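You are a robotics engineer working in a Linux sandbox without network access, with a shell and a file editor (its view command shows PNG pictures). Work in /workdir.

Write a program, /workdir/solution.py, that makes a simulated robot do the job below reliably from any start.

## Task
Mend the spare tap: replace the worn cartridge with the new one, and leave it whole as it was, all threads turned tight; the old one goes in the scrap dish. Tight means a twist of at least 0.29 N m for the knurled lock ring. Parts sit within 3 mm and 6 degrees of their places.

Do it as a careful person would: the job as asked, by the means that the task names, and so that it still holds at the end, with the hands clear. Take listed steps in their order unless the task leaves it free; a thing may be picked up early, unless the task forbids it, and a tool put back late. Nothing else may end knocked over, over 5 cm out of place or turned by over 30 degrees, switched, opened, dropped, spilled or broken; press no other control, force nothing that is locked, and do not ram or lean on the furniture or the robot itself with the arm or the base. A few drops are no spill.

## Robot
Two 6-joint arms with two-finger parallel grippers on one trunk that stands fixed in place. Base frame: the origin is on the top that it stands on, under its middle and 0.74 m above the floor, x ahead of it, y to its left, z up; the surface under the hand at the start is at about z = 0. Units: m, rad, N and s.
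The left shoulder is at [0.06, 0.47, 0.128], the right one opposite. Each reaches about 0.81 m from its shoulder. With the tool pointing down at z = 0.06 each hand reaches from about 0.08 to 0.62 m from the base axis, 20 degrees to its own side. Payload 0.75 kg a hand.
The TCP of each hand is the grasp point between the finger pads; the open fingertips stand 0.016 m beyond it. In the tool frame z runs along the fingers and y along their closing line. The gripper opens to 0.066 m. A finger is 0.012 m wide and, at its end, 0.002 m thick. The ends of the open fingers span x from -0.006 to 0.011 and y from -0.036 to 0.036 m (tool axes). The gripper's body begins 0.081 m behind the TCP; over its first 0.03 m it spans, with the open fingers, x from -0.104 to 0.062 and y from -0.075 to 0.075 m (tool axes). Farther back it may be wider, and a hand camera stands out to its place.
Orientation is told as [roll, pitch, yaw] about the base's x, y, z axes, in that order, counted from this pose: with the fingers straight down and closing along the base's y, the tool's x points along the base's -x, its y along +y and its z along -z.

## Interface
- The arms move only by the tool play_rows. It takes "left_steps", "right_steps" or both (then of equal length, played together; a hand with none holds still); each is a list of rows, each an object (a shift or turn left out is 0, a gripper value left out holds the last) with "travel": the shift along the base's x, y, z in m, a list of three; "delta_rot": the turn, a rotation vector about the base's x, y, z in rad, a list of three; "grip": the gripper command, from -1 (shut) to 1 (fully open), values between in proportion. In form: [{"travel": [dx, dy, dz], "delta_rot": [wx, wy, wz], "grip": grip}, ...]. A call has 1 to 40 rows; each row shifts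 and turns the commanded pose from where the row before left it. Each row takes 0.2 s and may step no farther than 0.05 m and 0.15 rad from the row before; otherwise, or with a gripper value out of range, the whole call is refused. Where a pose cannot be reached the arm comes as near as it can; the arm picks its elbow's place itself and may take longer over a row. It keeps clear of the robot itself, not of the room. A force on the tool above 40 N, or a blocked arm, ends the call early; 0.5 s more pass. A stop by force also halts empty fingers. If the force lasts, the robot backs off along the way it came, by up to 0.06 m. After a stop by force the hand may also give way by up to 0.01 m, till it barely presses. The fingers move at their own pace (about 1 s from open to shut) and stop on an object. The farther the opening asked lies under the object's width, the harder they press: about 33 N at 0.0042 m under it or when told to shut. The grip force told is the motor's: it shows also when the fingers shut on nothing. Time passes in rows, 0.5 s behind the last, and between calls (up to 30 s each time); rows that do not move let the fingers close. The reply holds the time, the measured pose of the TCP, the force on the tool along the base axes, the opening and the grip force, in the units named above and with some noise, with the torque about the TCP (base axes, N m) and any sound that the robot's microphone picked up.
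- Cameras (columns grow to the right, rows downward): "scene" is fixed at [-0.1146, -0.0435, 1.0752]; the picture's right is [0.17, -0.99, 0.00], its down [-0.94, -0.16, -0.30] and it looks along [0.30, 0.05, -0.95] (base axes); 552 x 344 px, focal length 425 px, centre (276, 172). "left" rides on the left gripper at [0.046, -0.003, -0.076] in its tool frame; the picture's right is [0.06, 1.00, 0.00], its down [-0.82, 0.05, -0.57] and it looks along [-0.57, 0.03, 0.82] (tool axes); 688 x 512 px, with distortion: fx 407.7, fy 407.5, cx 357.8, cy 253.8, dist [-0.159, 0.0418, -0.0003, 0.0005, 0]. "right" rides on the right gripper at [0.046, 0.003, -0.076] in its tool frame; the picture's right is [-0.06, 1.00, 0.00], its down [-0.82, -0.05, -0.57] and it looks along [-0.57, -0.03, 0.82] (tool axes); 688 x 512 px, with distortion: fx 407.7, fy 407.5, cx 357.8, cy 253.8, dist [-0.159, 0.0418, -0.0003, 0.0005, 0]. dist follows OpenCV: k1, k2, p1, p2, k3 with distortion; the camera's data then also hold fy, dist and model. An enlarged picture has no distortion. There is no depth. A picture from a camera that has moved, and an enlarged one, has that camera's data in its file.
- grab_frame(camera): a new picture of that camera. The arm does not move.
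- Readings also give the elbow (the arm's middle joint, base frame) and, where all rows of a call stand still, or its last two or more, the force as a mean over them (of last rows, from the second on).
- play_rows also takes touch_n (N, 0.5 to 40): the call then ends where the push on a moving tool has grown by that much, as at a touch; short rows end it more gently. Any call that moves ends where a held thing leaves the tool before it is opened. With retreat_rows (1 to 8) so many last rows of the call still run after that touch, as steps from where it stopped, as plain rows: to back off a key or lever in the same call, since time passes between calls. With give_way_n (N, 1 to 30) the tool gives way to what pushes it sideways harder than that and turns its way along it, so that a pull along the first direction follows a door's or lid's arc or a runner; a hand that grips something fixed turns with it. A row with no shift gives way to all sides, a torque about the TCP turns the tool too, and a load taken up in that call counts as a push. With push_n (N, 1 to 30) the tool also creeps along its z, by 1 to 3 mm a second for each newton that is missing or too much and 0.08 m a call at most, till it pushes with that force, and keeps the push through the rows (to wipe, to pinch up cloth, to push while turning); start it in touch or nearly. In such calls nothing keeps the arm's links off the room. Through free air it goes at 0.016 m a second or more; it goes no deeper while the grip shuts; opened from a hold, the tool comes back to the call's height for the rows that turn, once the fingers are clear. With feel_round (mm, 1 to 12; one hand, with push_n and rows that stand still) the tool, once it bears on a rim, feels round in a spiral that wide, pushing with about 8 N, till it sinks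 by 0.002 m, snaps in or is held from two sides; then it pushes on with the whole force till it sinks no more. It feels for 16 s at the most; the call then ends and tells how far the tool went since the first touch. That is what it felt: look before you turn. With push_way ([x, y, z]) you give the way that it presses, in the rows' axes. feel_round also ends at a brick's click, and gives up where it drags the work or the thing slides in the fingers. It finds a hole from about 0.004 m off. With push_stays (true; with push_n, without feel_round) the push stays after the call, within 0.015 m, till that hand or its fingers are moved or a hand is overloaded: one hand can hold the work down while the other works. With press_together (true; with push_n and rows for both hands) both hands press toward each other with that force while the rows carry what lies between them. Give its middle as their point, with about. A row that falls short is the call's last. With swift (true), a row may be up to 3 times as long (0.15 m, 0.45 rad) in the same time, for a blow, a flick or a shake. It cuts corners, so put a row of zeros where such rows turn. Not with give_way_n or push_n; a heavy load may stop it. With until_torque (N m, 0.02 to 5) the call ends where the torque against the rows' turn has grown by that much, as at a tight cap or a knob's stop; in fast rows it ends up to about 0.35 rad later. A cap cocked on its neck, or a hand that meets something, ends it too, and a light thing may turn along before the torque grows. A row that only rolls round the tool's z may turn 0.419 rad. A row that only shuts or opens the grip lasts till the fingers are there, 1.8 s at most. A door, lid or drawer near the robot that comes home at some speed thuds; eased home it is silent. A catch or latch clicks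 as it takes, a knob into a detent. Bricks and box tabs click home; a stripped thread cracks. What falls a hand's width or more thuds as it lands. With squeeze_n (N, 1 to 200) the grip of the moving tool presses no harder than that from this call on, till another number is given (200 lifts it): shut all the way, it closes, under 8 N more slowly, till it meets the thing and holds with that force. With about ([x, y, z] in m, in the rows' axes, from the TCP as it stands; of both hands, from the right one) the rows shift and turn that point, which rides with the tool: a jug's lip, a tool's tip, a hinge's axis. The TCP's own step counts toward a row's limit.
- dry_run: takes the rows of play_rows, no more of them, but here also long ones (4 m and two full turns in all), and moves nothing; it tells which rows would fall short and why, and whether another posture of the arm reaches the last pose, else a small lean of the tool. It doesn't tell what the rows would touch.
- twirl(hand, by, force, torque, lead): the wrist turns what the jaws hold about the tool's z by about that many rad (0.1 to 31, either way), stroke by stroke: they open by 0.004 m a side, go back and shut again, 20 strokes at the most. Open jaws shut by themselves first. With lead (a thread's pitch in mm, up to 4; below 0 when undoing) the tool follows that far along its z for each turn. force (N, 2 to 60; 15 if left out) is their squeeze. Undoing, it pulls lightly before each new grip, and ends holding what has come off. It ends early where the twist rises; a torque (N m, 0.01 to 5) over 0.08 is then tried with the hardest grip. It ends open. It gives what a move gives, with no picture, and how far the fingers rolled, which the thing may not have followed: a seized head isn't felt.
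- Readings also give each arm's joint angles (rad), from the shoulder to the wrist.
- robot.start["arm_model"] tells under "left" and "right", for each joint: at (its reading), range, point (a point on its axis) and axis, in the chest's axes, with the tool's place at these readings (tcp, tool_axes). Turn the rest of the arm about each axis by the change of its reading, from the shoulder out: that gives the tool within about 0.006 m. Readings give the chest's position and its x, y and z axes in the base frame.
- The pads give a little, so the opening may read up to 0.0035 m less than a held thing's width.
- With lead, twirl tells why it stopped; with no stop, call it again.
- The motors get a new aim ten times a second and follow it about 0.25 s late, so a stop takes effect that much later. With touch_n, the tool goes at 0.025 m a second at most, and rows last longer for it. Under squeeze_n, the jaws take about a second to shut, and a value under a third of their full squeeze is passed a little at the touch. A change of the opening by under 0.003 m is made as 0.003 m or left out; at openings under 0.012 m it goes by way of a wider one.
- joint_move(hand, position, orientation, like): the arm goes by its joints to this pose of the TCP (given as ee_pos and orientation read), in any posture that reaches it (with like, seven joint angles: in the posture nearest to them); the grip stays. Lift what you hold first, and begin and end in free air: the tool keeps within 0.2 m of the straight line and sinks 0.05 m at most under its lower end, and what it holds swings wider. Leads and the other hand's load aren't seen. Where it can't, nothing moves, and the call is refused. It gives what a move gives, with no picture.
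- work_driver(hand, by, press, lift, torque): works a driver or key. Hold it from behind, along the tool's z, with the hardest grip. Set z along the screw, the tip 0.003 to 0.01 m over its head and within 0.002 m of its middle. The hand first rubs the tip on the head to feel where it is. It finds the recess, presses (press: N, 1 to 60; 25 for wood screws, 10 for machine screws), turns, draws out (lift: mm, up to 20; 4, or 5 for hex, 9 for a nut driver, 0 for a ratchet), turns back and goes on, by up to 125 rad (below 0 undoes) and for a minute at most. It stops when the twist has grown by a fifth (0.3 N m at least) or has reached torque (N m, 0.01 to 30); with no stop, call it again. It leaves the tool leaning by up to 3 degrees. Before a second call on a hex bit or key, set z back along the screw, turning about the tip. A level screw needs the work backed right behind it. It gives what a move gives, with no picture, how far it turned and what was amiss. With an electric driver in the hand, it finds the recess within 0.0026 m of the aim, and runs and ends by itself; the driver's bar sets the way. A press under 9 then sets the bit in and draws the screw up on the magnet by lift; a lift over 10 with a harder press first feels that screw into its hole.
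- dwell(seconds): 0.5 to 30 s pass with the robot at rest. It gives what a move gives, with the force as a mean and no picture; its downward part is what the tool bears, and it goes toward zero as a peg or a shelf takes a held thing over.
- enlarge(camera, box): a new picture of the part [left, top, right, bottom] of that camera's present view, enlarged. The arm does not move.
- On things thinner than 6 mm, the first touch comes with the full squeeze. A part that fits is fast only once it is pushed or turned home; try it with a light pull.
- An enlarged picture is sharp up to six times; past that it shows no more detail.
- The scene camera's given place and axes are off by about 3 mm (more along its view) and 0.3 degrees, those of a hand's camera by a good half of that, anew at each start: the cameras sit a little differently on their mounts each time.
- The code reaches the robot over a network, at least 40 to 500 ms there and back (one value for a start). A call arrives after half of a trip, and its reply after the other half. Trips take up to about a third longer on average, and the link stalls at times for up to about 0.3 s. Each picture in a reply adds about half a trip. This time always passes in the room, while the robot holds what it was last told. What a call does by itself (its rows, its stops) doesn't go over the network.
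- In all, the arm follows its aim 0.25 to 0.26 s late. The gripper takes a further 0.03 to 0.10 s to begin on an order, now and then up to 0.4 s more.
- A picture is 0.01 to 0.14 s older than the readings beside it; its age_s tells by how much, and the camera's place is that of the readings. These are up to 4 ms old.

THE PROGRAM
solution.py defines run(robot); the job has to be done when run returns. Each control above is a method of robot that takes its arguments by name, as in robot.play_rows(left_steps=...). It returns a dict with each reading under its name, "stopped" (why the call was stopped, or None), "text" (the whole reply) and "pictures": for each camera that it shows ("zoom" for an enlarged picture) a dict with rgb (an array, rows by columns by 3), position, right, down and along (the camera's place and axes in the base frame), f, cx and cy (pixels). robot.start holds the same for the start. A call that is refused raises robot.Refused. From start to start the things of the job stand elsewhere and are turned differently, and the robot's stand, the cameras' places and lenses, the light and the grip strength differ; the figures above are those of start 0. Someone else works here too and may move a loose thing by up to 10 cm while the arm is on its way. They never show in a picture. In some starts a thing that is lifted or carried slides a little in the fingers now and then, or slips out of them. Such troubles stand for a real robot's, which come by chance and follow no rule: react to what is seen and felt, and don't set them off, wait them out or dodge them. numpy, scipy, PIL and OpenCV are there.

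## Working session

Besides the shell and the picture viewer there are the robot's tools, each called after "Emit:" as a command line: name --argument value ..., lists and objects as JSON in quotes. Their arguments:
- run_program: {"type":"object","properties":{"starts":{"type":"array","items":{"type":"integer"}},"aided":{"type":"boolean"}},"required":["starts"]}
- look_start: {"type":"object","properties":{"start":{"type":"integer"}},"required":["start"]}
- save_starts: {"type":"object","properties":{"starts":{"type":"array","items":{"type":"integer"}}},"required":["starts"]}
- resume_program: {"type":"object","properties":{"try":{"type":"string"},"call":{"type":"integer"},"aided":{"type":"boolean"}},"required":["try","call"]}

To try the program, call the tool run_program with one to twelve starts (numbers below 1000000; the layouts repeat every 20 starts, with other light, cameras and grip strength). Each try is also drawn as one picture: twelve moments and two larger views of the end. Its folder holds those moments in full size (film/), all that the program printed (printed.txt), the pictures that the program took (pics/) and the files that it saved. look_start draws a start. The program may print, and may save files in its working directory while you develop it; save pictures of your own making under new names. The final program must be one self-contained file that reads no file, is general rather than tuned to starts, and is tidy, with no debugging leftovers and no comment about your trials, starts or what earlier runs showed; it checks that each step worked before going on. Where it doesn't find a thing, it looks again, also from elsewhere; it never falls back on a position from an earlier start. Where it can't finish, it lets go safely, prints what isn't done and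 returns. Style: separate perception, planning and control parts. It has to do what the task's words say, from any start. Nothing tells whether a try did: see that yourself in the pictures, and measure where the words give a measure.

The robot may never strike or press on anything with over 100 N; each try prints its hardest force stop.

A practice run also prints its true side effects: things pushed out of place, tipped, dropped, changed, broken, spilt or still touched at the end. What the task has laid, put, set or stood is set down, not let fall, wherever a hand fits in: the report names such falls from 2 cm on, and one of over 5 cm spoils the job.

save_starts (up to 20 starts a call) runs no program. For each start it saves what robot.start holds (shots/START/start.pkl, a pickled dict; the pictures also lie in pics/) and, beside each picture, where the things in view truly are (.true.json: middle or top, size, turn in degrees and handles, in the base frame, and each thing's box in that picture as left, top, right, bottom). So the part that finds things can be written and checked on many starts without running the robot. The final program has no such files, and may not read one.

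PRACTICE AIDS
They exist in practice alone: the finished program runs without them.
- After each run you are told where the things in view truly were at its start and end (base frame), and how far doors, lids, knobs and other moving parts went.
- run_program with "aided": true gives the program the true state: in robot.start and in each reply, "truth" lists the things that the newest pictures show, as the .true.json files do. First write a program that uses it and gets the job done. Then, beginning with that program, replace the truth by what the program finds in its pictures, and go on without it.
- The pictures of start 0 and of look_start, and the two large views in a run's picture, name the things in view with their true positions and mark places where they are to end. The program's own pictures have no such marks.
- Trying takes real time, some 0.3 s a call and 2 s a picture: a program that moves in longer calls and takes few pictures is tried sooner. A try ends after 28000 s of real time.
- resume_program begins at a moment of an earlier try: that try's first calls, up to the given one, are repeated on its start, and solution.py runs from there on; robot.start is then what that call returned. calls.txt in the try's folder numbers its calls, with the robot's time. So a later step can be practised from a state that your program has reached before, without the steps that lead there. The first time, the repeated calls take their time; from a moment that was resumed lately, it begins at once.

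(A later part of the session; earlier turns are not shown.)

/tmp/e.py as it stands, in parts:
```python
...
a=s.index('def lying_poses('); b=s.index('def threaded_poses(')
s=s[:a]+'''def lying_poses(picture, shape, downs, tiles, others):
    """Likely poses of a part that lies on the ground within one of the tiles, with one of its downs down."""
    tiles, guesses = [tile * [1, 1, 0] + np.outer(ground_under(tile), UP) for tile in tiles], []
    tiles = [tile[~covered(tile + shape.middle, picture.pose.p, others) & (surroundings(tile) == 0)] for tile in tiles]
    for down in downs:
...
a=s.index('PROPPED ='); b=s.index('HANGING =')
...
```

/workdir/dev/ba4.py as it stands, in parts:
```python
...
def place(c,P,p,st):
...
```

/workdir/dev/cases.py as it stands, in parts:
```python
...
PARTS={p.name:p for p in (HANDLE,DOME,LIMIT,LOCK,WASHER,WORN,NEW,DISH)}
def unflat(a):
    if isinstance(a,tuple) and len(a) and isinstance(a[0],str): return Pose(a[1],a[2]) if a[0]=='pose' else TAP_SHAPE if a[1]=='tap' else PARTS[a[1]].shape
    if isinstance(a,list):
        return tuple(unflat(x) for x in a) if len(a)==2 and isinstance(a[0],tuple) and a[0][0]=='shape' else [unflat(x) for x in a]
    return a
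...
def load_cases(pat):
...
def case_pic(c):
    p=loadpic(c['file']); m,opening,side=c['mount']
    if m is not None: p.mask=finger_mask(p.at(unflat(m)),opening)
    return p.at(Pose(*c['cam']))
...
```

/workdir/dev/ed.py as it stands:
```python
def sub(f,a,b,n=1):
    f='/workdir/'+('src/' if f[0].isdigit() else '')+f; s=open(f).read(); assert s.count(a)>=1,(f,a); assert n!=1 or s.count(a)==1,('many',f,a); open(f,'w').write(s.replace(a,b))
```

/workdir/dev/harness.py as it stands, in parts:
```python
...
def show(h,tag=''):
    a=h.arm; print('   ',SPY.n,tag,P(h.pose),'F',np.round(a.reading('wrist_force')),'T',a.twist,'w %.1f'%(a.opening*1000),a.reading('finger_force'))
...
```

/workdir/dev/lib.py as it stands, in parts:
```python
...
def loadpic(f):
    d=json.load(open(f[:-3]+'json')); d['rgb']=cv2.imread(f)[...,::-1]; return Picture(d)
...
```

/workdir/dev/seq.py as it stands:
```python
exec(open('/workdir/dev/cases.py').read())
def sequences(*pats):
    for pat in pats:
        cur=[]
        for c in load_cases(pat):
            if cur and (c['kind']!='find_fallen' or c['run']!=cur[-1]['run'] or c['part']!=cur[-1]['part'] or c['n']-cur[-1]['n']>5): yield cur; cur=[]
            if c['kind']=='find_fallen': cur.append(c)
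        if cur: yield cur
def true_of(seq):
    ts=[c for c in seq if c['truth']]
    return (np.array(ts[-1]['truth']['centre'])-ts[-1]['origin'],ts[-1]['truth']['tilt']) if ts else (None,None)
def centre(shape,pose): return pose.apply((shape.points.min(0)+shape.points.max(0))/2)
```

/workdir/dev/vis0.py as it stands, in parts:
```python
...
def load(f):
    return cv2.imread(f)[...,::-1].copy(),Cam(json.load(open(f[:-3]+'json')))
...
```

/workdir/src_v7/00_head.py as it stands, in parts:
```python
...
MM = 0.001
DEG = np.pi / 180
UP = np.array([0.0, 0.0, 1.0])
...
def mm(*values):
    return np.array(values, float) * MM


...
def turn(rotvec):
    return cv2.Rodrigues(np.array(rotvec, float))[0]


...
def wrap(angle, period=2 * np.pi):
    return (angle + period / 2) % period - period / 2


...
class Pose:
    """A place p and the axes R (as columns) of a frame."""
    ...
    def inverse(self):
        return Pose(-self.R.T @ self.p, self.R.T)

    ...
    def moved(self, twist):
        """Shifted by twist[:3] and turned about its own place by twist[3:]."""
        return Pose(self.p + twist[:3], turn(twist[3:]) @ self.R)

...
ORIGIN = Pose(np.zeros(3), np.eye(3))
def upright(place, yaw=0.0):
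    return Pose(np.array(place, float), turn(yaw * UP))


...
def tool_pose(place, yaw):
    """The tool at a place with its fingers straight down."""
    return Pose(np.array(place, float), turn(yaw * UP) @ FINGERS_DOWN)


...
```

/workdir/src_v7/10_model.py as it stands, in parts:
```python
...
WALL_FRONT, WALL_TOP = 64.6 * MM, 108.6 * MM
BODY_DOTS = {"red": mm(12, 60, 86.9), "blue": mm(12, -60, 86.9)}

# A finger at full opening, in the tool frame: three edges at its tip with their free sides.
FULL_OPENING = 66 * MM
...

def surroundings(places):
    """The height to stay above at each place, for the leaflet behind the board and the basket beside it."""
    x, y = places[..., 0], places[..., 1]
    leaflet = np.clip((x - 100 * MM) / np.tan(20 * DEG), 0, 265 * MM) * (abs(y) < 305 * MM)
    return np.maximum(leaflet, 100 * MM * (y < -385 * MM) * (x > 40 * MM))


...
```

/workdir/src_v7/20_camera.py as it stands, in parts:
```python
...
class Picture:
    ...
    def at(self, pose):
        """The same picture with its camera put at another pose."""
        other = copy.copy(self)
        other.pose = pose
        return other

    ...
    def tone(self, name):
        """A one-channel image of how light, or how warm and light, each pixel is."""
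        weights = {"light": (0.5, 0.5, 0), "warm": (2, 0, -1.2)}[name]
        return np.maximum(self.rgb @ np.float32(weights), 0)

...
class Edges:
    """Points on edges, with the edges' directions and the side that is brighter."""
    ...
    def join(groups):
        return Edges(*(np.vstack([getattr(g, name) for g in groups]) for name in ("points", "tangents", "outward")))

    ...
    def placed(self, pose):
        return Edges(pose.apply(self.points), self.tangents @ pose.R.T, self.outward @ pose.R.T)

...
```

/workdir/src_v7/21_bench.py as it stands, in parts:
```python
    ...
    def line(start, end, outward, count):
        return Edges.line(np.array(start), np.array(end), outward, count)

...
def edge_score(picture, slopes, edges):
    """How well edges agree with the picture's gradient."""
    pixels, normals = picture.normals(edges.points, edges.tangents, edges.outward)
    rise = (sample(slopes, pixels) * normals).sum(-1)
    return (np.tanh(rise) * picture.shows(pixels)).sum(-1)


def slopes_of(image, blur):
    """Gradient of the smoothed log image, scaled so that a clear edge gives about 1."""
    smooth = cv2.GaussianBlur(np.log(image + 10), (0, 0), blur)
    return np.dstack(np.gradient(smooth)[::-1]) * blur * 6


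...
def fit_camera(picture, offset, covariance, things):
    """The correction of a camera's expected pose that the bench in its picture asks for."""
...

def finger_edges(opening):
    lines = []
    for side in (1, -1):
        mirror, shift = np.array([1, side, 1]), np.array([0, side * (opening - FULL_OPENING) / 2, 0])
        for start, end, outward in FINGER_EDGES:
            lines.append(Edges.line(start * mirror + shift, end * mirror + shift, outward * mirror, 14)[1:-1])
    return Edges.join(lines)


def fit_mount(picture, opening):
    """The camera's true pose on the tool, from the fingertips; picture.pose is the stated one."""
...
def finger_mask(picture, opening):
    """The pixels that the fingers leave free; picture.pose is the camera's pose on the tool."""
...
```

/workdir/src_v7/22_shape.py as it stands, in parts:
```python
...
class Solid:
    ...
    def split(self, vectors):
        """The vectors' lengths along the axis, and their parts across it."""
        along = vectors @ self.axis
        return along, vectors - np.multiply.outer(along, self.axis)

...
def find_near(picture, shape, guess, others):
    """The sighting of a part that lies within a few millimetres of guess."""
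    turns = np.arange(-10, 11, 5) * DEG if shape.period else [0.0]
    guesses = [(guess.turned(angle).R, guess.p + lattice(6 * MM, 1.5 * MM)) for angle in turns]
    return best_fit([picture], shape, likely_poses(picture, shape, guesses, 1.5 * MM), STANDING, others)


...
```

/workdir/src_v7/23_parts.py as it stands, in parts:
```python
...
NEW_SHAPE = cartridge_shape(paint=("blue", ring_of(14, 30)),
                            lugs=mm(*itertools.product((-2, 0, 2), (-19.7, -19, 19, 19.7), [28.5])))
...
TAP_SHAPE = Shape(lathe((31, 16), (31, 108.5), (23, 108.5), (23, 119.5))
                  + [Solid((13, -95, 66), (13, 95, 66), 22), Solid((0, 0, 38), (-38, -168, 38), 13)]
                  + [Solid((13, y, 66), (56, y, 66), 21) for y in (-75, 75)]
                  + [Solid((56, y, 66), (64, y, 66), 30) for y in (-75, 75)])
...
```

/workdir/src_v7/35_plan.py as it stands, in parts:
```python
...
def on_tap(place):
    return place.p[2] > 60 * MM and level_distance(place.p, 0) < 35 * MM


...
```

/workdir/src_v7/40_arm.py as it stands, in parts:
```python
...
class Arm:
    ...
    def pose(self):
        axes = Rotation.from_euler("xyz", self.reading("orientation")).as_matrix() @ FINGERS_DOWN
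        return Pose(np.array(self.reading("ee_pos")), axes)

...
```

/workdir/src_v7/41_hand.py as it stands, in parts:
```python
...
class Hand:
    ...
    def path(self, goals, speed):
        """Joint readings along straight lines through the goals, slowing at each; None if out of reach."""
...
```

```bash
cd /workdir && cat > dev/k2.py <<'E'
exec(open('/workdir/dev/cases.py').read())
import collections
rows=collections.defaultdict(list)
for pat in sys.argv[1:]:
    seen={}
    for c in load_cases(pat):
        if c['kind']!='find_near' or c['found'] is None: continue
        f=unflat(c['found']); a=unflat(c['args'])
        if not on_tap(f) or c['share']<0.42: continue
        stand=a[1][0][1]; k=c['run']
        if c['part']=='worn cartridge': seen[k]={'worn':stand.inverse()@f}; continue
        if k not in seen: continue
        ref=seen[k]['worn']
        if c['part']=='new cartridge':
            seen[k]['new']=1; g=stand.inverse()@f
            rows['own'].append([*(g.p-ref.p)*1000,np.degrees(wrap(g.yaw,np.pi/2)),c['share'],c['views'],int(k[:3]),int(k.split('start')[1]),c['n']]); continue
        if 'new' in seen[k] and c['part'] in('thrust ring','lock ring'):
            if c['part']=='lock ring':
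                if 'lock' in seen[k]: continue
                seen[k]['lock']=1
            guess=[p for s,p in a[1] if s is NEW_SHAPE]
            if not guess: continue
            others=[(s,p) for s,p in a[1] if s is not NEW_SHAPE]+[(PARTS[c['part']].shape,f)]
            s=find_near(case_pic(c),NEW_SHAPE,guess[0],others)
            if s.pose is None: print('none',k,c['n'],c['part']); continue
            g=stand.inverse()@s.pose
            rows[c['part']].append([*(g.p-ref.p)*1000,np.degrees(wrap(g.yaw,np.pi/2)),s.share,s.views,int(k[:3]),int(k.split('start')[1]),c['n']])
np.set_printoptions(precision=2,suppress=True,linewidth=200)
for k,v in rows.items():
    v=np.array(v); print(k,len(v)); print(np.percentile(v[:,:6],[0,5,50,95,100],axis=0))
    print(v[(np.linalg.norm(v[:,:2],axis=1)>1.6)|(abs(v[:,3])>4.5)|(v[:,4]<0.6)])
E
OMP_NUM_THREADS=1 python3 dev/k2.py 042 043 044 045 047 049 052
```

```text
none 042_start202 190 lock ring
none 042_start300 179 lock ring
none 042_start301 168 lock ring
none 042_start305 175 lock ring
none 042_start306 192 lock ring
none 042_start309 178 lock ring
none 042_start311 175 lock ring
none 042_start313 182 lock ring
none 042_start314 171 lock ring
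none 042_start317 186 lock ring
none 042_start318 182 lock ring
none 042_start322 177 lock ring
none 043_start1 173 lock ring
none 043_start11 236 lock ring
none 043_start202 175 lock ring
none 043_start313 169 lock ring
none 043_start317 176 lock ring
none 043_start40 170 lock ring
none 043_start401 168 lock ring
none 043_start406 179 lock ring
none 043_start414 179 lock ring
none 043_start423 181 lock ring
none 043_start427 174 lock ring
none 044_start411 179 lock ring
none 044_start500 175 lock ring
none 044_start501 189 lock ring
none 044_start503 178 lock ring
none 044_start506 181 lock ring
none 044_start509 171 lock ring
none 044_start511 320 lock ring
none 044_start513 180 lock ring
none 044_start514 175 lock ring
none 044_start516 184 lock ring
none 044_start517 173 lock ring
none 044_start518 179 lock ring
none 047_start11 178 lock ring
none 047_start313 164 lock ring
none 047_start501 183 lock ring
none 047_start511 178 lock ring
none 047_start600 168 lock ring
none 047_start601 185 lock ring
none 047_start606 170 lock ring
none 047_start607 190 lock ring
none 047_start611 170 lock ring
none 047_start614 268 lock ring
none 047_start616 186 lock ring
none 047_start618 229 lock ring
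none 049_start621 265 lock ring
none 049_start622 184 lock ring
none 049_start624 320 lock ring
none 049_start625 280 lock ring
none 049_start636 208 lock ring
none 052_start641 216 lock ring
none 052_start645 228 lock ring
none 052_start646 477 lock ring
none 052_start649 290 lock ring
none 052_start651 213 lock ring
own 61
[[ -0.94 -13.44  -1.02  -1.28   0.64   0.86]
 [ -0.5   -0.66  -0.14  -0.6    0.69   0.86]
 [ -0.01   0.33  -0.01   0.15   0.77   0.87]
 [  0.49   0.87   0.16   0.7    0.85   0.88]
 [  2.6    1.19  31.08   7.99   0.86   1.  ]]
[[  2.6  -13.44  31.08   2.43   0.72   1.    49.   625.   210.  ]
 [ -0.25  -1.24  26.36   7.99   0.79   1.    52.   651.   144.  ]]
thrust ring 59
[[ -6.39  -6.4   -0.94 -18.33   0.     0.52]
 [ -5.59  -5.61  -0.22  -4.63   0.18   0.52]
 [ -2.7   -4.05  -0.02   0.52   0.34   0.55]
 [  5.16   6.14   0.13  12.43   0.43   0.72]
 [  6.02   7.84   0.17  15.15   0.8    0.73]]
[[  4.15  -4.82  -0.     0.68   0.4    0.53  42.   202.   174.  ]
 [ -2.7   -4.08   0.01  -0.85   0.28   0.52  42.   300.   163.  ]
 [  4.48  -4.12  -0.17  -0.41   0.36   0.56  42.   301.   153.  ]
 [  3.5   -5.23   0.02   0.21   0.36   0.54  42.   305.   159.  ]
 [  4.84  -3.23  -0.02   4.69   0.33   0.59  42.   306.   177.  ]
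 [  4.24  -0.47  -0.15  12.42   0.26   0.61  42.   309.   164.  ]
 [  4.7    1.42   0.06  13.58   0.37   0.64  42.   311.   160.  ]
 [ -4.1   -4.94  -0.02   1.46   0.32   0.55  42.   313.   169.  ]
 [ -4.11  -2.74   0.06  -1.13   0.37   0.55  42.   314.   154.  ]
 [ -2.81  -3.84  -0.17   7.42   0.31   0.57  42.   317.   162.  ]
 [ -4.1   -3.11   0.08  -2.     0.35   0.58  42.   318.   167.  ]
 [ -3.7   -4.42  -0.02  10.61   0.     0.55  42.   322.   163.  ]
 [ -4.    -2.72   0.04  -1.59   0.35   0.6   43.     1.   157.  ]
 [ -3.11  -4.56   0.17   0.52   0.32   0.54  43.    11.   216.  ]
 [  3.39  -4.61  -0.03   4.06   0.37   0.54  43.   202.   161.  ]
 [ -3.98  -5.45  -0.1    8.41   0.2    0.54  43.   313.   156.  ]
 [ -4.45  -2.73   0.1   -3.99   0.35   0.61  43.   317.   159.  ]
 [  4.41  -3.56  -0.08   2.4    0.33   0.57  43.    40.   155.  ]
 [  4.03  -2.93  -0.03   6.14   0.38   0.57  43.   401.   153.  ]
 [ -5.64   6.8   -0.06   0.65   0.26   0.73  43.   406.   162.  ]
 [ -4.25  -4.98  -0.09   0.3    0.41   0.53  43.   414.   164.  ]
 [ -4.68  -3.74  -0.07   2.25   0.27   0.59  43.   423.   168.  ]
 [  4.14  -4.43  -0.12  -1.55   0.36   0.54  43.   427.   161.  ]
 [ -3.67  -2.31  -0.02 -11.73   0.37   0.59  44.   411.   163.  ]
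 [  5.25  -4.98  -0.09  15.15   0.36   0.54  44.   500.   160.  ]
 [ -6.39   7.84  -0.65  -0.58   0.24   0.73  44.   501.   174.  ]
 [  6.02   5.94  -0.08   2.     0.21   0.72  44.   503.   163.  ]
 [  4.35  -4.1    0.04  -2.54   0.38   0.56  44.   506.   166.  ]
 [ -3.62  -3.62  -0.17  -3.97   0.33   0.55  44.   509.   156.  ]
 [ -4.03  -2.78   0.09  -1.07   0.32   0.58  44.   511.   306.  ]
 [ -3.55  -5.42   0.12   4.49   0.32   0.55  44.   513.   165.  ]
 [ -5.48   6.94   0.13   2.15   0.33   0.71  44.   514.   160.  ]
 [ -3.09  -5.56  -0.05  10.56   0.34   0.54  44.   516.   171.  ]
 [  4.4   -5.49   0.02  -0.57   0.35   0.54  44.   517.   159.  ]
 [ -3.06  -3.96   0.09   1.72   0.32   0.53  44.   518.   165.  ]
 [  4.22  -6.05   0.02  -2.16   0.34   0.53  47.    11.   164.  ]
 [ -3.52  -4.09  -0.13   0.89   0.31   0.55  47.   313.   149.  ]
 [ -5.6    6.06  -0.02   4.08   0.26   0.73  47.   501.   167.  ]
 [ -4.07  -2.83   0.01   0.23   0.31   0.58  47.   511.   165.  ]
 [ -1.83  -4.02  -0.06 -18.33   0.35   0.52  47.   600.   156.  ]
 [  4.62  -6.07   0.13  -1.07   0.4    0.54  47.   601.   169.  ]
 [  4.8   -4.8   -0.05   0.41   0.     0.54  47.   606.   154.  ]
 [  4.75  -3.39   0.04   0.25   0.35   0.58  47.   607.   173.  ]
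 [  2.99  -5.04  -0.1  -10.38   0.34   0.52  47.   611.   155.  ]
 [ -3.06   5.44  -0.94   6.73   0.35   0.65  47.   614.   252.  ]
 [ -3.66  -4.05   0.15  -2.99   0.     0.53  47.   616.   172.  ]
 [ -5.59  -5.45  -0.02   4.64   0.33   0.55  47.   618.   211.  ]
 [  5.27  -5.08  -0.     6.86   0.38   0.56  49.   621.   234.  ]
 [  4.44  -4.83   0.04   0.29   0.33   0.54  49.   622.   170.  ]
 [ -4.09  -4.95  -0.14   4.75   0.34   0.56  49.   624.   305.  ]
 [  3.88  -4.48   0.06  -0.92   0.34   0.54  49.   625.   255.  ]
 [  4.96  -2.82  -0.05  -3.39   0.35   0.56  49.   631.   168.  ]
 [  3.74  -0.8   -0.03  12.53   0.32   0.59  49.   636.   191.  ]
 [ -0.73   1.1    0.03  -1.33   0.6    0.52  52.   641.   200.  ]
 [ -3.31  -4.15   0.07   6.41   0.31   0.57  52.   645.   167.  ]
 [  5.15  -6.4    0.17   5.52   0.32   0.56  52.   646.   223.  ]
 [ -4.63  -4.09   0.05   4.14   0.22   0.58  52.   649.   275.  ]
 [ -0.5    1.55  -0.03  -1.45   0.61   0.52  52.   651.   180.  ]]
```

```bash
cd /workdir && for r in 041 042 043 044 047 053; do for d in runs/${r}_*; do cat $d/notes.txt 2>/dev/null || cat $d/printed.txt; done | grep -h "Trying again\|Stopped" | sed "s/^.*Trying/$r Trying/" | cut -c1-100 | sort | uniq -c; done; python3 - <<'E'
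import json,glob
for d in sorted(glob.glob('/workdir/shots/*'),key=lambda s:int(s.split('/')[-1]))[:24]:
    f=glob.glob(d+'/**/*scene*.true.json',recursive=True)
    if not f: continue
    t=json.load(open(f[0])); t=t if isinstance(t,list) else t.get('things',t)
    L=[x for x in t if x['name']=='tap leaflet']; D=[x for x in t if x['name']=='cover dome']
    print(d.split('/')[-1],[(x['centre'],x['size'],x['yaw'],x.get('tilt')) for x in L],[x['centre'] for x in D])
E
ls shots | wc -l; ls shots/1 shots/1/*; sed -n 118,150p src/21_bench.py
```

```text
      2 041 Trying again: the left hand was stopped on its way.
      1 042 Trying again: the cover dome does not go down.
      2 042 Trying again: the left hand was stopped on its way.
      1 042 Trying again: the new cartridge does not go down.
      1 043 Trying again: the right hand was stopped on its way.
      1 044 Trying again: the heat limit ring is not in the fingers.
      3 044 Trying again: the new cartridge does not stay where it is seen.
      3 044 Trying again: the new cartridge is not in the fingers.
      2 044 Trying again: the right hand was stopped on its way.
      6 047 Trying again: the left hand was stopped on its way.
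      1 047 Trying again: the right hand was stopped on its way.
      3 047 Trying again: the thrust ring does not go down.
      1 047 Trying again: the thrust ring is not in the fingers.
      1 053 Trying again: the cover dome is not where it should be.
      7 053 Trying again: the lock ring does not turn.
      1 053 Trying again: the new cartridge does not go down.
      1 053 Trying again: the right hand was stopped on its way.
      1 053 Trying again: the thrust ring does not go down.
      1 Stopped, because it went wrong again and again. Not done: put back the lock ring; put back the heat 
      1 Stopped, because the new cartridge is not to be found. Not done: fit the new cartridge; put back the
0 [([0.444, 0.046, 0.133], [0.42, 0.193, 0.265], -87.0, 0)] [[0.223, 0.03, 0.129]]
1 [([0.439, -0.063, 0.133], [0.42, 0.193, 0.265], -91.0, 0)] [[0.223, 0.03, 0.129]]
2 [([0.439, -0.011, 0.133], [0.42, 0.193, 0.265], -93.0, 0)] [[0.223, 0.03, 0.129]]
3 [([0.439, 0.115, 0.133], [0.42, 0.193, 0.265], -93.0, 0)] [[0.223, 0.03, 0.129]]
4 [([0.435, -0.03, 0.133], [0.42, 0.193, 0.265], -93.0, 0)] [[0.223, 0.03, 0.129]]
5 [([0.444, -0.041, 0.133], [0.42, 0.193, 0.265], -86.0, 0)] [[0.223, 0.03, 0.129]]
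6 [([0.437, 0.048, 0.133], [0.42, 0.193, 0.265], -94.0, 0)] [[0.223, 0.03, 0.129]]
7 [([0.424, -0.016, 0.133], [0.42, 0.193, 0.265], -90.0, 0)] [[0.223, 0.03, 0.129]]
8 [([0.45, -0.019, 0.133], [0.42, 0.193, 0.265], -88.0, 0)] [[0.223, 0.03, 0.129]]
9 [([0.444, -0.006, 0.133], [0.42, 0.193, 0.265], -93.0, 0)] [[0.223, 0.03, 0.129]]
10 [([0.458, 0.07, 0.133], [0.42, 0.193, 0.265], -90.0, 0)] [[0.223, 0.03, 0.129]]
11 [([0.391, -0.049, 0.133], [0.42, 0.193, 0.265], -85.0, 0)] [[0.173, -0.02, 0.129]]
12 [([0.427, 0.045, 0.133], [0.42, 0.193, 0.265], -90.0, 0)] [[0.223, 0.03, 0.129]]
13 [([0.442, 0.073, 0.133], [0.42, 0.193, 0.265], -86.0, 0)] [[0.223, 0.03, 0.129]]
14 [] [[0.173, -0.02, 0.129]]
15 [([0.452, 0.002, 0.133], [0.42, 0.193, 0.265], -91.0, 0)] [[0.223, 0.03, 0.129]]
16 [([0.387, -0.063, 0.133], [0.42, 0.193, 0.265], -92.0, 0)] [[0.173, -0.02, 0.129]]
17 [([0.442, 0.011, 0.133], [0.42, 0.193, 0.265], -86.0, 0)] [[0.223, 0.03, 0.129]]
18 [] [[0.173, -0.02, 0.129]]
19 [([0.435, -0.014, 0.133], [0.42, 0.193, 0.265], -90.0, 0)] [[0.223, 0.03, 0.129]]
20 [([0.444, 0.047, 0.133], [0.42, 0.193, 0.265], -87.0, 0)] [[0.223, 0.03, 0.129]]
21 [([0.439, -0.063, 0.133], [0.42, 0.193, 0.265], -91.0, 0)] [[0.223, 0.03, 0.129]]
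22 [([0.439, -0.011, 0.133], [0.42, 0.193, 0.265], -93.0, 0)] [[0.223, 0.03, 0.129]]
25 [([0.444, -0.04, 0.133], [0.42, 0.193, 0.265], -86.0, 0)] [[0.223, 0.03, 0.129]]
40
shots/1/start.pkl

shots/1:
pics
start.pkl

shots/1/pics:
000_left.json
000_left.png
000_left.true.json
000_right.json
000_right.png
000_right.true.json
000_scene.json
000_scene.png
000_scene.true.json
    changes = np.random.default_rng(0).multivariate_normal(np.zeros(9), covariance, 2000)
    views, scores = [picture.at(picture.pose.moved(change[:6])) for change in changes], 0
    outlines = board_edges(), stand_edges(picture.pose.p).placed(stand_pose(offset))
    for edges, tone in zip(outlines, BENCH_TONES):
        slopes = slopes_of(picture.tone(tone), 5)
        edges = edges[~covered(edges.points, picture.pose.p, things)][::2]
        scores += np.array([edge_score(view, slopes, edges) for view in views])
    fits = [refine_camera(picture, offset, changes[i], covariance, things, (16, 8, 4, 3, 2))
            for i in np.argsort(-scores)[:8]]
    return max([best] + fits, key=lambda f: f.inliers - 0.5 * f.change @ np.linalg.solve(covariance, f.change))


def bench_guesses(picture):
    """Poses of the bench in the robot's frame at which its outline suits a picture, the best first."""
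    cell, half = 5 * MM, 72
    xs, ys = np.arange(-0.35, 0.95, cell), np.arange(-0.8, 0.8, cell)
    pixels = picture.project(np.stack(np.meshgrid(xs, ys, [BOARD_TOP], indexing="ij"), -1)[:, :, 0])
    slopes = slopes_of(sample(picture.rgb[..., 0].copy(), pixels), 1.3)[..., ::-1]
    size = np.linalg.norm(slopes, axis=2, keepdims=True)
    slopes = (slopes * np.tanh(size) / (size + 1e-6) * picture.shows(pixels, 2)[..., None]).astype(np.float32)
    outline = Edges.join([board_edges()] + 2 * [stand_edges(np.zeros(3))])
    outline = outline[outline.points[:, 2] <= PLATE_TOP]
    peaks = []
    for yaw in np.radians(np.arange(-180, 180, 1.5)):
        edges = outline.placed(upright(np.zeros(3), yaw))
        stamp = np.zeros((2 * half + 1, 2 * half + 1, 2), np.float32)
        np.add.at(stamp, tuple((np.round(edges.points[:, :2] / cell).astype(int) + half).T), edges.outward[:, :2])
        scores = cv2.matchTemplate(slopes, stamp, cv2.TM_CCORR)
        for _ in range(4):
            _, score, _, (j, i) = cv2.minMaxLoc(scores)
            peaks.append((score, upright([xs[i + half], ys[j + half], 0], yaw)))
            cv2.circle(scores, (j, i), 5, 0, -1)
    guesses = []
```

View /workdir/runs/053_start710/film.png

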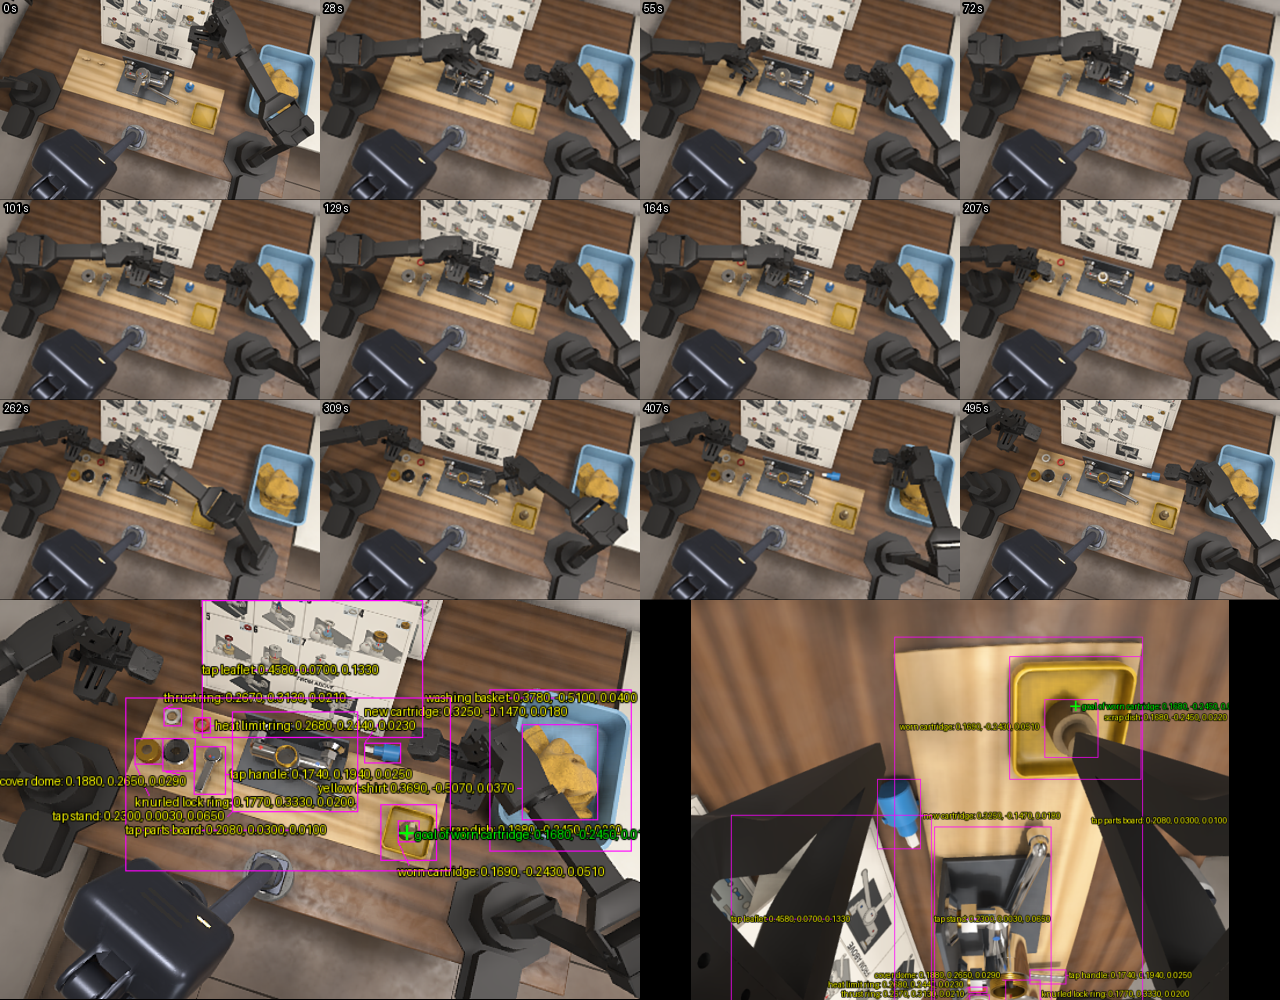

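```bash
cd /workdir && python3 - <<'E'
exec(open('dev/ed.py').read())
# --- surroundings
sub('10_model.py','''def surroundings(places):
    """The height to stay above at each place, for the leaflet behind the board and the basket beside it."""
    x, y = places[..., 0], places[..., 1]
    leaflet = np.clip((x - 100 * MM) / np.tan(20 * DEG), 0, 265 * MM) * (abs(y) < 305 * MM)
    return np.maximum(leaflet, 100 * MM * (y < -385 * MM) * (x > 40 * MM))
''','''@dataclass(frozen=True)
class Surroundings:
    """The basket beside the board and the leaflet behind it.

    The leaflet's front edge has its middle at x and y and reaches so far to each side;
    as long as it has not been seen, it is taken to be as near and as wide as it can be.
    """
    x: float = 100 * MM
    y: float = 0.0
    yaw: float = 0.0
    reach: float = 305 * MM

    def heights(self, places):
        """The height to stay above at each place."""
        behind, along = np.moveaxis((places[..., :2] - (self.x, self.y)) @ turn(self.yaw * UP)[:2, :2], -1, 0)
        leaflet = np.clip(behind / LEAFLET_TOP[0], 0, 1) * LEAFLET_TOP[2] * (abs(along) < self.reach)
        return np.maximum(leaflet, 100 * MM * (places[..., 1] < -385 * MM) * (places[..., 0] > 40 * MM))
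''')
sub('10_model.py','''BODY_DOTS = {"red": mm(12, 60, 86.9), "blue": mm(12, -60, 86.9)}
''','''BODY_DOTS = {"red": mm(12, 60, 86.9), "blue": mm(12, -60, 86.9)}
LEAFLET_Y, LEAFLET_TOP = 210 * MM, mm(96.5, 0, 265)    # its half length, and its fold as seen from its front edge
''')
sub('21_bench.py','''def finger_edges(opening):''','''def find_leaflet(pictures, stand, things):
    """The surroundings with the leaflet where its light outline shows, less a margin; None if it does not show."""
    left, right = np.outer((1, -1), (0, LEAFLET_Y, 0))
    outline = Edges.join([Edges.line(left, right, (1, 0, 0), 30),
                          *(Edges.line(end, end + LEAFLET_TOP / 2, -end, 15) for end in (left, right))])
    places = mm(*itertools.product(range(100, 150, 3), range(-120, 121, 4), [0]))
    yaws, scores = np.arange(-7, 7.1, 1) * DEG, 0
    for picture in pictures:
        slopes = slopes_of(picture.tone("light"), 4)
        turned = [outline.placed(upright(np.zeros(3), yaw)) for yaw in yaws]
        scores += np.array([edge_score(picture, slopes, Edges(edges.points + places[:, None], edges.tangents, edges.outward))
                            for edges in turned])
    i, j = np.unravel_index(scores.argmax(), scores.shape)
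    return Surroundings(places[j, 0], places[j, 1], yaws[i], LEAFLET_Y), scores


def finger_edges(opening):''')
E
sed -n 110,195p src/20_camera.py
```

```text
def sample(image, pixels):
    """Bilinear values of an image at pixels of any array shape."""
    flat = np.asarray(pixels, np.float32).reshape(-1, 2)
    count, width = len(flat), 1024
    grid = np.zeros((count // width + 1, width, 2), np.float32)
    grid.reshape(-1, 2)[:count] = flat
    values = cv2.remap(image, grid, None, cv2.INTER_LINEAR, borderMode=cv2.BORDER_REPLICATE)
    return values.reshape((-1,) + image.shape[2:])[:count].reshape(pixels.shape[:-1] + image.shape[2:])


def find_edges(image, pixels, normals, reach):
    """Offset and strength of the best edge within reach along each normal.

    In a one-channel image the edge must rise along the normal; in a colour
    image any change of colour counts.
    """
    if not len(pixels):
        return np.zeros(0), np.zeros(0)
    steps = np.arange(-reach - 1.5, reach + 1.51, 0.5)
    along = np.stack([-normals[:, 1], normals[:, 0]], 1)
    grid = (pixels[:, None, None] + steps[None, :, None, None] * normals[:, None, None]
            + np.arange(-2.0, 2.1)[None, None, :, None] * along[:, None, None])
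    profile = sample(image, grid).mean(2)
    rise = profile[:, 4:] - profile[:, :-4]
    if rise.ndim == 3:
        rise = np.linalg.norm(rise, axis=2)
    steps = steps[3:-3]
    before, middle, after = rise[:, :-2], rise[:, 1:-1], rise[:, 2:]
    peaks = np.where((middle >= before) & (middle >= after), middle, 0)
    best = (np.sqrt(np.maximum(peaks, 0)) * np.exp(-0.5 * (steps / reach) ** 2)).argmax(1)
    pick = np.arange(len(pixels)), best
    bend = np.minimum(before[pick] - 2 * middle[pick] + after[pick], -1e-6)
    return steps[best] + 0.5 * np.clip(0.5 * (before[pick] - after[pick]) / bend, -1, 1), peaks[pick]


@dataclass
class Edges:
    """Points on edges, with the edges' directions and the side that is brighter."""
    points: np.ndarray
    tangents: np.ndarray
    outward: np.ndarray

    @staticmethod
    def line(start, end, outward, count):
        points = np.linspace(start, end, count + 2)[1:-1]
        return Edges(points, np.tile(unit(end - start), (count, 1)), np.tile(np.array(outward, float), (count, 1)))

    @staticmethod
    def circle(radius, height, count, sign=1):
        angles = (np.arange(count) + 0.5) * 2 * np.pi / count
        radial = np.stack([np.cos(angles), np.sin(angles), 0 * angles], 1)
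        return Edges(radius * radial + height * UP, np.cross(UP, radial), sign * radial)

    @staticmethod
    def join(groups):
        return Edges(*(np.vstack([getattr(g, name) for g in groups]) for name in ("points", "tangents", "outward")))

    def __getitem__(self, keep):
        return Edges(self.points[keep], self.tangents[keep], self.outward[keep])

    def __len__(self):
        return len(self.points)

    def placed(self, pose):
        return Edges(pose.apply(self.points), self.tangents @ pose.R.T, self.outward @ pose.R.T)

    def match(self, picture, image, reach, least):
        """The edge points that were found, with their pixels and normals."""
        pixels, normals = picture.normals(self.points, self.tangents, self.outward)
        offset, strength = find_edges(image, pixels, normals, reach)
        found = (strength > least) & picture.shows(pixels)
        return found, (pixels + offset[:, None] * normals)[found], normals[found]


def robust_fit(residual, x, information, scale, weights=1.0):
    """Gauss-Newton with Cauchy weights and a prior at zero; gives x and the data's information."""
    for _ in range(3):
        r = residual(x)
        jacobian = np.array([(residual(x + 1e-6 * e) - r) / 1e-6 for e in np.eye(len(x))]).T
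        weighted = jacobian.T * weights / (1 + (r / scale) ** 2)
        normal = weighted @ jacobian
        x = x - np.linalg.solve(normal + information, weighted @ r + information @ x)
    return x, normal
```

```bash
cd /workdir && python3 - <<'E'
exec(open('dev/ed.py').read())
s=open('src/21_bench.py').read()
a=s.index('def find_leaflet'); b=s.index('def finger_edges')
s=s[:a]+'''def find_leaflet(pictures):
    """The surroundings, with the leaflet where its light outline shows best."""
    ends = np.outer((1, -1), (0, LEAFLET_Y, 0))
    sides = [Edges.line(end, end + LEAFLET_TOP / 2, -end, 15) for end in ends]
    outline = Edges.join([Edges.line(*ends, (1, 0, 0), 30), *sides])
    places, yaws = mm(*itertools.product(range(100, 150, 3), range(-120, 121, 4), [0])), np.arange(-7, 8) * DEG
    guesses = [outline.placed(upright(np.zeros(3), yaw)) for yaw in yaws]
    guesses, scores = [replace(edges, points=edges.points + places[:, None]) for edges in guesses], 0
    for picture in pictures:
        slopes = slopes_of(picture.tone("light"), 4)
        scores += np.array([edge_score(picture, slopes, edges) for edges in guesses])
    i, j = np.unravel_index(scores.argmax(), scores.shape)
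    global DBG; DBG = scores.max()
    return Surroundings(places[j, 0], places[j, 1], yaws[i], LEAFLET_Y)


'''+s[b:]
open('src/21_bench.py','w').write(s)
E
cat > dev/k3.py <<'E'
exec(open('/workdir/dev/seq.py').read())
def true_leaflet(run):
    log=pickle.load(open(f'/workdir/runs/{run}/log.pkl','rb'))
    for n,name,kw,d in log:
        for t in d.get('truth',[]):
            if t['name']=='tap leaflet': return t
k,m=int(sys.argv[1]),int(sys.argv[2]); last=None
for j,s in enumerate(sequences(*sys.argv[3:])):
    if s[0]['run']==last and j%2: continue
    last=s[0]['run']
    if j%m!=k: continue
    t=true_leaflet(last)
    if t is None: continue
    yaw=np.radians(t['yaw']+90); c=np.array(t['centre'])-s[0]['origin']; foot=c[:2]-0.0965*np.array([np.cos(yaw),np.sin(yaw)])
    out=[];pics=[case_pic(c) for c in s[:4]]
    for n in (1,2,4):
        if n>len(pics): break
        t0=time.time(); r=find_leaflet(pics[:n]); dt=time.time()-t0
        near=np.sign(pics[0].pose.p[1])*0.21
        dx=(r.x-np.sin(r.yaw)*near)-(foot[0]-np.sin(yaw)*near)
        out.append(f"{n}: dx {dx*1000:4.0f} dy {(r.y-foot[1])*1000:4.0f} dyaw {np.degrees(r.yaw-yaw):3.0f} s {DBG/n:4.1f}")
    print(last[:3],last[-3:],s[0]['mount'][2][0],np.round(foot*1000),' | '.join(out),f'{dt:.1f}s',flush=True)
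E
export OMP_NUM_THREADS=1; python3 dev/k3.py 0 2 052 049 047 > /tmp/a.txt & python3 dev/k3.py 1 2 052 049 047 > /tmp/b.txt; wait; cat /tmp/a.txt /tmp/b.txt
```

```text
052 640 r [125.  12.] 1: dx    5 dy    0 dyaw  -1 s 23.6 | 2: dx    5 dy    0 dyaw   0 s 27.6 | 4: dx    5 dy    0 dyaw   0 s 22.6 0.7s
052 641 l [120. -91.] 1: dx  -28 dy  127 dyaw   8 s 16.9 | 2: dx    0 dy    3 dyaw   2 s 17.5 0.4s
052 641 l [120. -91.] 1: dx   29 dy  -29 dyaw  -1 s 17.0 | 2: dx    0 dy    3 dyaw   2 s 17.3 0.4s
052 642 l [120. -36.] 1: dx    2 dy  -84 dyaw   4 s 20.5 | 2: dx    1 dy   -8 dyaw   1 s 16.8 0.4s
052 642 l [120. -36.] 1: dx    1 dy   -8 dyaw   1 s 30.0 | 2: dx    1 dy   -8 dyaw   1 s 16.8 | 4: dx    1 dy    4 dyaw   1 s 24.9 0.7s
052 642 l [120. -36.] 1: dx    1 dy   12 dyaw   0 s 29.5 | 2: dx    1 dy   -4 dyaw   0 s 29.3 0.4s
052 643 l [120.  90.] 1: dx  -31 dy -154 dyaw   4 s 25.2 | 2: dx   -4 dy -154 dyaw  -1 s 18.8 | 4: dx    4 dy    2 dyaw   0 s 21.1 0.7s
052 645 l [125. -77.] 1: dx    2 dy    5 dyaw   0 s 34.7 | 2: dx   -1 dy    9 dyaw   0 s 28.7 0.4s
052 646 l [118.  25.] 1: dx  -40 dy   -5 dyaw   7 s 30.6 | 2: dx    6 dy    7 dyaw   0 s 23.4 0.4s
052 646 l [118.  25.] 1: dx   -0 dy  -45 dyaw   5 s 22.9 | 2: dx    6 dy    3 dyaw   0 s 23.3 0.4s
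052 646 l [118.  25.] 1: dx  -40 dy   -5 dyaw   7 s 31.3 | 2: dx    6 dy    3 dyaw   0 s 34.6 0.4s
052 646 l [118.  25.] 1: dx  -44 dy   -9 dyaw   8 s 31.2 | 2: dx    3 dy    3 dyaw   0 s 34.3 0.4s
052 646 l [118.  25.] 1: dx  -15 dy -137 dyaw  10 s 21.9 | 2: dx    7 dy    3 dyaw  -1 s 21.3 0.4s
052 646 l [118.  25.] 1: dx    3 dy    3 dyaw   0 s 41.3 | 2: dx    3 dy    3 dyaw   0 s 26.2 | 4: dx    6 dy    3 dyaw   0 s 24.1 0.7s
052 649 l [125. -31.] 1: dx   -4 dy  -85 dyaw   5 s 22.5 | 2: dx    2 dy    3 dyaw   0 s 22.4 | 4: dx    5 dy   -1 dyaw   0 s 22.3 0.7s
052 651 r [122. -37.] 1: dx    5 dy   -7 dyaw   0 s 27.1 | 2: dx    5 dy   -7 dyaw   0 s 22.3 0.4s
052 652 l [107.  15.] 1: dx    1 dy    1 dyaw   1 s 23.5 | 2: dx    1 dy    1 dyaw   1 s 33.5 0.4s
052 654 l [121.  83.] 1: dx  -14 dy -151 dyaw  -1 s 28.7 | 2: dx  -10 dy -151 dyaw  -2 s 17.2 0.4s
052 654 r [121.  83.] 1: dx    3 dy    1 dyaw   0 s 31.1 | 2: dx    3 dy   -3 dyaw   0 s 36.1 | 4: dx    3 dy   -3 dyaw   0 s 21.4 0.7s
052 655 r [133. -26.] 1: dx  -30 dy  134 dyaw   0 s 24.7 | 2: dx    7 dy   -2 dyaw   1 s 20.4 | 4: dx    3 dy   -2 dyaw   0 s 25.0 0.7s
049 620 l [125.  12.] 1: dx   -1 dy    0 dyaw   1 s 41.9 | 2: dx   -1 dy    0 dyaw   1 s 32.9 | 4: dx    2 dy    0 dyaw   0 s 27.6 0.7s
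049 621 l [120. -91.] 1: dx    1 dy    3 dyaw   1 s 43.7 | 2: dx    1 dy    3 dyaw   0 s 28.7 | 4: dx    4 dy   -1 dyaw   0 s 22.3 0.7s
049 621 l [120. -91.] 1: dx    4 dy   -1 dyaw   0 s 43.7 | 2: dx    4 dy   -1 dyaw   0 s 29.7 0.4s
049 622 l [120. -36.] 1: dx    1 dy    4 dyaw   1 s 32.1 | 2: dx    1 dy   -0 dyaw   1 s 22.7 | 4: dx    1 dy    4 dyaw   1 s 22.1 0.8s
049 624 l [116. -55.] 1: dx  -31 dy   -1 dyaw   5 s 43.3 | 2: dx    2 dy   -1 dyaw   0 s 27.7 | 4: dx    2 dy   -1 dyaw   0 s 22.0 0.8s
049 624 l [116. -55.] 1: dx   -8 dy  -53 dyaw   7 s 19.9 | 2: dx   -1 dy    3 dyaw   1 s 17.3 0.4s
049 624 l [116. -55.] 1: dx  -31 dy   -1 dyaw   5 s 40.5 | 2: dx    2 dy   -1 dyaw   0 s 27.4 0.4s
049 624 l [116. -55.] 1: dx  -28 dy   -1 dyaw   5 s 43.0 | 2: dx    2 dy   -1 dyaw   0 s 28.2 0.4s
049 624 l [116. -55.] 1: dx  -31 dy   -1 dyaw   5 s 42.0 | 2: dx    2 dy   -1 dyaw   0 s 28.0 0.4s
049 624 l [116. -55.] 1: dx  -31 dy   -1 dyaw   5 s 42.9 | 2: dx    2 dy   -1 dyaw   0 s 27.4 0.4s
049 624 l [116. -55.] 1: dx  -28 dy   -1 dyaw   5 s 42.9 | 2: dx    2 dy   -1 dyaw   0 s 28.2 0.4s
049 624 l [116. -55.] 1: dx  -28 dy   -1 dyaw   5 s 43.2 | 2: dx    2 dy   -1 dyaw   0 s 27.9 0.4s
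049 625 l [125. -78.] 1: dx    2 dy    2 dyaw   0 s 41.7 | 2: dx    2 dy    2 dyaw   0 s 34.4 0.4s
049 625 l [125. -78.] 1: dx   -1 dy    2 dyaw   1 s 43.0 | 2: dx    5 dy    2 dyaw   0 s 34.7 0.4s
049 626 l [118.  25.] 1: dx    6 dy    3 dyaw   0 s 41.7 | 2: dx    6 dy    3 dyaw   0 s 30.5 0.4s
049 628 l [131. -52.] 1: dx    4 dy  -60 dyaw   2 s 23.6 | 2: dx    2 dy    4 dyaw   0 s 25.9 | 4: dx    2 dy    4 dyaw   0 s 27.9 0.8s
049 631 l [122. -38.] 1: dx    2 dy    6 dyaw   0 s 30.8 | 2: dx    5 dy    2 dyaw   0 s 28.9 | 4: dx    5 dy    2 dyaw   0 s 28.5 0.7s
049 634 l [121.  83.] 1: dx  -14 dy -151 dyaw  -1 s 28.6 | 2: dx  -14 dy -155 dyaw  -1 s 26.3 0.4s
049 636 l [118. -40.] 1: dx    1 dy  -40 dyaw   4 s 18.2 | 2: dx   -0 dy   -0 dyaw   1 s 22.9 0.4s
047 501 l [120. -91.] 1: dx   -1 dy  -25 dyaw   4 s 20.8 | 2: dx    0 dy  -25 dyaw   2 s 19.1 0.4s
047 614 l [121.  83.] 1: dx  -14 dy -151 dyaw  -1 s 28.2 | 2: dx  -10 dy -151 dyaw  -2 s 17.2 0.4s
047 614 l [121.  83.] 1: dx  -14 dy -151 dyaw  -1 s 27.9 | 2: dx  -10 dy -151 dyaw  -2 s 15.9 0.4s
052 641 l [120. -91.] 1: dx  -28 dy   11 dyaw   3 s 21.1 | 2: dx    1 dy    3 dyaw   0 s 29.7 0.4s
052 642 l [120. -36.] 1: dx   -6 dy  -84 dyaw   6 s 21.7 | 2: dx    1 dy    4 dyaw   1 s 22.8 | 4: dx    1 dy   -0 dyaw   1 s 22.5 0.7s
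052 645 l [125. -77.] 1: dx   -1 dy    1 dyaw   1 s 44.8 | 2: dx   -1 dy    1 dyaw   1 s 36.1 0.4s
052 649 l [125. -31.] 1: dx  -36 dy   23 dyaw   4 s 32.2 | 2: dx    2 dy   -1 dyaw   1 s 23.5 0.4s
052 655 l [133. -26.] 1: dx   -0 dy    2 dyaw   1 s 30.5 | 2: dx    3 dy   -2 dyaw   1 s 28.1 0.4s
052 658 r [124.  62.] 1: dx    3 dy    2 dyaw  -1 s 22.6 | 2: dx   -0 dy   -2 dyaw  -1 s 26.1 0.4s
049 622 l [120. -36.] 1: dx    2 dy  -36 dyaw   4 s 20.5 | 2: dx    1 dy   -0 dyaw   1 s 22.7 0.4s
049 623 r [120.  90.] 1: dx    1 dy   -2 dyaw  -1 s 42.6 | 2: dx    1 dy   -2 dyaw  -1 s 33.5 | 4: dx    1 dy   -2 dyaw  -1 s 26.9 0.8s
049 625 l [125. -78.] 1: dx   -1 dy    2 dyaw   1 s 43.5 | 2: dx   -1 dy    2 dyaw   1 s 36.0 | 4: dx   -1 dy    2 dyaw   1 s 29.3 0.7s
049 627 l [104. -45.] 1: dx    2 dy   13 dyaw   0 s 35.2 | 2: dx    2 dy    1 dyaw   0 s 25.9 0.4s
049 631 l [122. -38.] 1: dx   10 dy  -78 dyaw   2 s 21.1 | 2: dx    5 dy    2 dyaw   0 s 27.2 0.4s
049 634 l [121.  83.] 1: dx  -14 dy -151 dyaw  -1 s 28.9 | 2: dx    9 dy -155 dyaw   0 s 15.7 0.4s
049 636 l [118. -40.] 1: dx   -0 dy    4 dyaw   1 s 38.5 | 2: dx   -0 dy   -0 dyaw   1 s 25.4 | 4: dx   -0 dy   -0 dyaw   1 s 21.5 0.7s
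047 607 l [104. -46.] 1: dx  -12 dy   -2 dyaw   3 s 34.5 | 2: dx    5 dy    2 dyaw   0 s 23.8 0.4s
```

```bash
cd /workdir && cat > dev/k4.py <<'E'
exec(open('/workdir/dev/cases.py').read())
def nominal(side):
    s=1 if side=='left' else -1
    R=np.array([[0.06*s,1,0],[-0.82,0.05*s,-0.57],[-0.57,0.03*s,0.82]]).T
    u,_,vt=np.linalg.svd(R); return Pose(mm(46,-3*s,-76),u@vt)
k,m=int(sys.argv[1]),int(sys.argv[2])
runs=[d for pat in sys.argv[3:] for d in sorted(glob.glob('/workdir/runs/'+pat+'*')) if os.path.exists(d+'/log.pkl')]
for d in runs[k::m]:
    log=pickle.load(open(d+'/log.pkl','rb')); t=next((t for *_,r in log for t in r.get('truth',[]) if t['name']=='tap leaflet'),None)
    origin=next(load_cases(os.path.basename(d)))['origin']
    pics=[]
    for side,s in (('right',-1),('left',1)):
        files=[f for f in sorted(glob.glob(f'{d}/pics/*_{side}.png')) if not os.path.basename(f).startswith('000')][:2]
        for f,(x,y,z) in zip(files,[(20,325,190),(0,220,210)]):
            p=loadpic(f); mount=nominal(side); mount=fit_mount(p.at(mount),FULL_OPENING) or mount; p.mask=finger_mask(p.at(mount),FULL_OPENING)
            cam=tool_pose(mm(x,s*y,z),-s*np.pi/2)@mount
            fit=fit_camera(p.at(cam),np.zeros(3),np.diag([.012]*3+[.05]*3+[.001,.001,.003])**2,[(TAP_SHAPE,ORIGIN)])
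            if fit.share>0.55: pics.append(p.at(cam.moved(fit.change[:6])))
    r=find_leaflet(pics)
    yaw=np.radians(t['yaw']+90); c=np.array(t['centre'])-origin; foot=c[:2]-0.0965*np.array([np.cos(yaw),np.sin(yaw)])
    print(os.path.basename(d),len(pics),np.round(foot*1000),f"dx {(r.x-foot[0])*1000:4.0f} dy {(r.y-foot[1])*1000:4.0f} dyaw {np.degrees(r.yaw-yaw):3.0f} s {DBG/len(pics):4.1f}",flush=True)
E
export OMP_NUM_THREADS=1; python3 dev/k4.py 0 2 042 044 047 049 052 > /tmp/a.txt & python3 dev/k4.py 1 2 042 044 047 049 052 > /tmp/b.txt; wait; cat /tmp/a.txt /tmp/b.txt | awk '{print substr($1,1,3) substr($1,10), $2, $(NF-6), $(NF-4), $(NF-2), $NF}' | paste - - - - | column -t -s$'\t'
```

```text
bash: column: command not found
```

```bash
cat /tmp/a.txt /tmp/b.txt | awk '{print substr($1,1,3) ":" substr($1,10), $2, $(NF-6), $(NF-4), $(NF-2), $NF}' | paste - - - - 
```

```text
042:202 4 4 -0 0 36.7	042:301 4 4 -1 0 33.4	042:306 4 3 -1 0 35.9	042:311 4 2 1 -1 35.5
042:314 4 3 1 1 32.9	042:318 4 3 2 0 32.8	044:411 4 2 1 0 35.6	044:501 4 1 -1 0 32.6
044:506 4 3 -1 0 35.1	044:511 4 2 1 -1 34.9	044:514 4 3 1 1 32.4	044:517 4 4 2 0 35.2
047:11 4 2 1 0 34.1	047:501 4 1 -1 0 32.4	047:600 4 2 0 1 34.3	047:606 4 3 -1 0 34.3
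047:611 4 2 2 -1 35.7	047:616 4 3 -4 0 35.5	049:620 4 2 0 1 34.4	049:622 4 4 -0 0 35.6
049:624 4 2 -1 0 36.8	049:626 4 3 -1 0 35.9	049:628 4 5 0 -1 34.1	049:634 4 3 1 0 30.8
052:640 4 2 0 1 34.5	052:642 4 4 -0 0 35.3	052:645 4 2 -3 0 32.6	052:649 4 2 -1 0 35.2
052:652 4 2 1 1 37.0	052:655 4 3 -2 0 33.5	042:300 4 2 0 1 34.7	042:305 4 2 -2 0 32.8
042:309 4 2 -1 0 35.5	042:313 4 4 -0 0 35.0	042:317 4 4 2 0 35.0	042:322 4 4 -0 0 37.9
044:500 4 2 0 1 33.4	044:503 4 4 2 0 35.1	044:509 4 2 -1 0 35.0	044:513 4 4 -0 0 35.0
044:516 4 3 -0 0 35.1	044:518 4 3 2 0 32.2	047:313 4 4 -0 0 35.2	047:511 4 2 1 -1 35.1
047:601 4 4 -1 -1 33.0	047:607 4 5 -2 -1 35.6	047:614 4 3 1 1 32.5	047:618 4 3 2 0 32.4
049:621 4 4 -1 0 33.0	049:623 4 4 2 0 34.4	049:625 4 2 -2 0 32.9	049:627 4 5 -3 -1 35.6
049:631 4 2 2 0 34.9	049:636 4 3 -4 0 36.3	052:641 4 4 -1 0 33.2	052:643 4 4 2 0 35.3
052:646 4 3 -1 0 35.5	052:651 4 2 1 0 35.4	052:654 4 3 1 1 32.9	052:658 4 3 2 0 33.1
```

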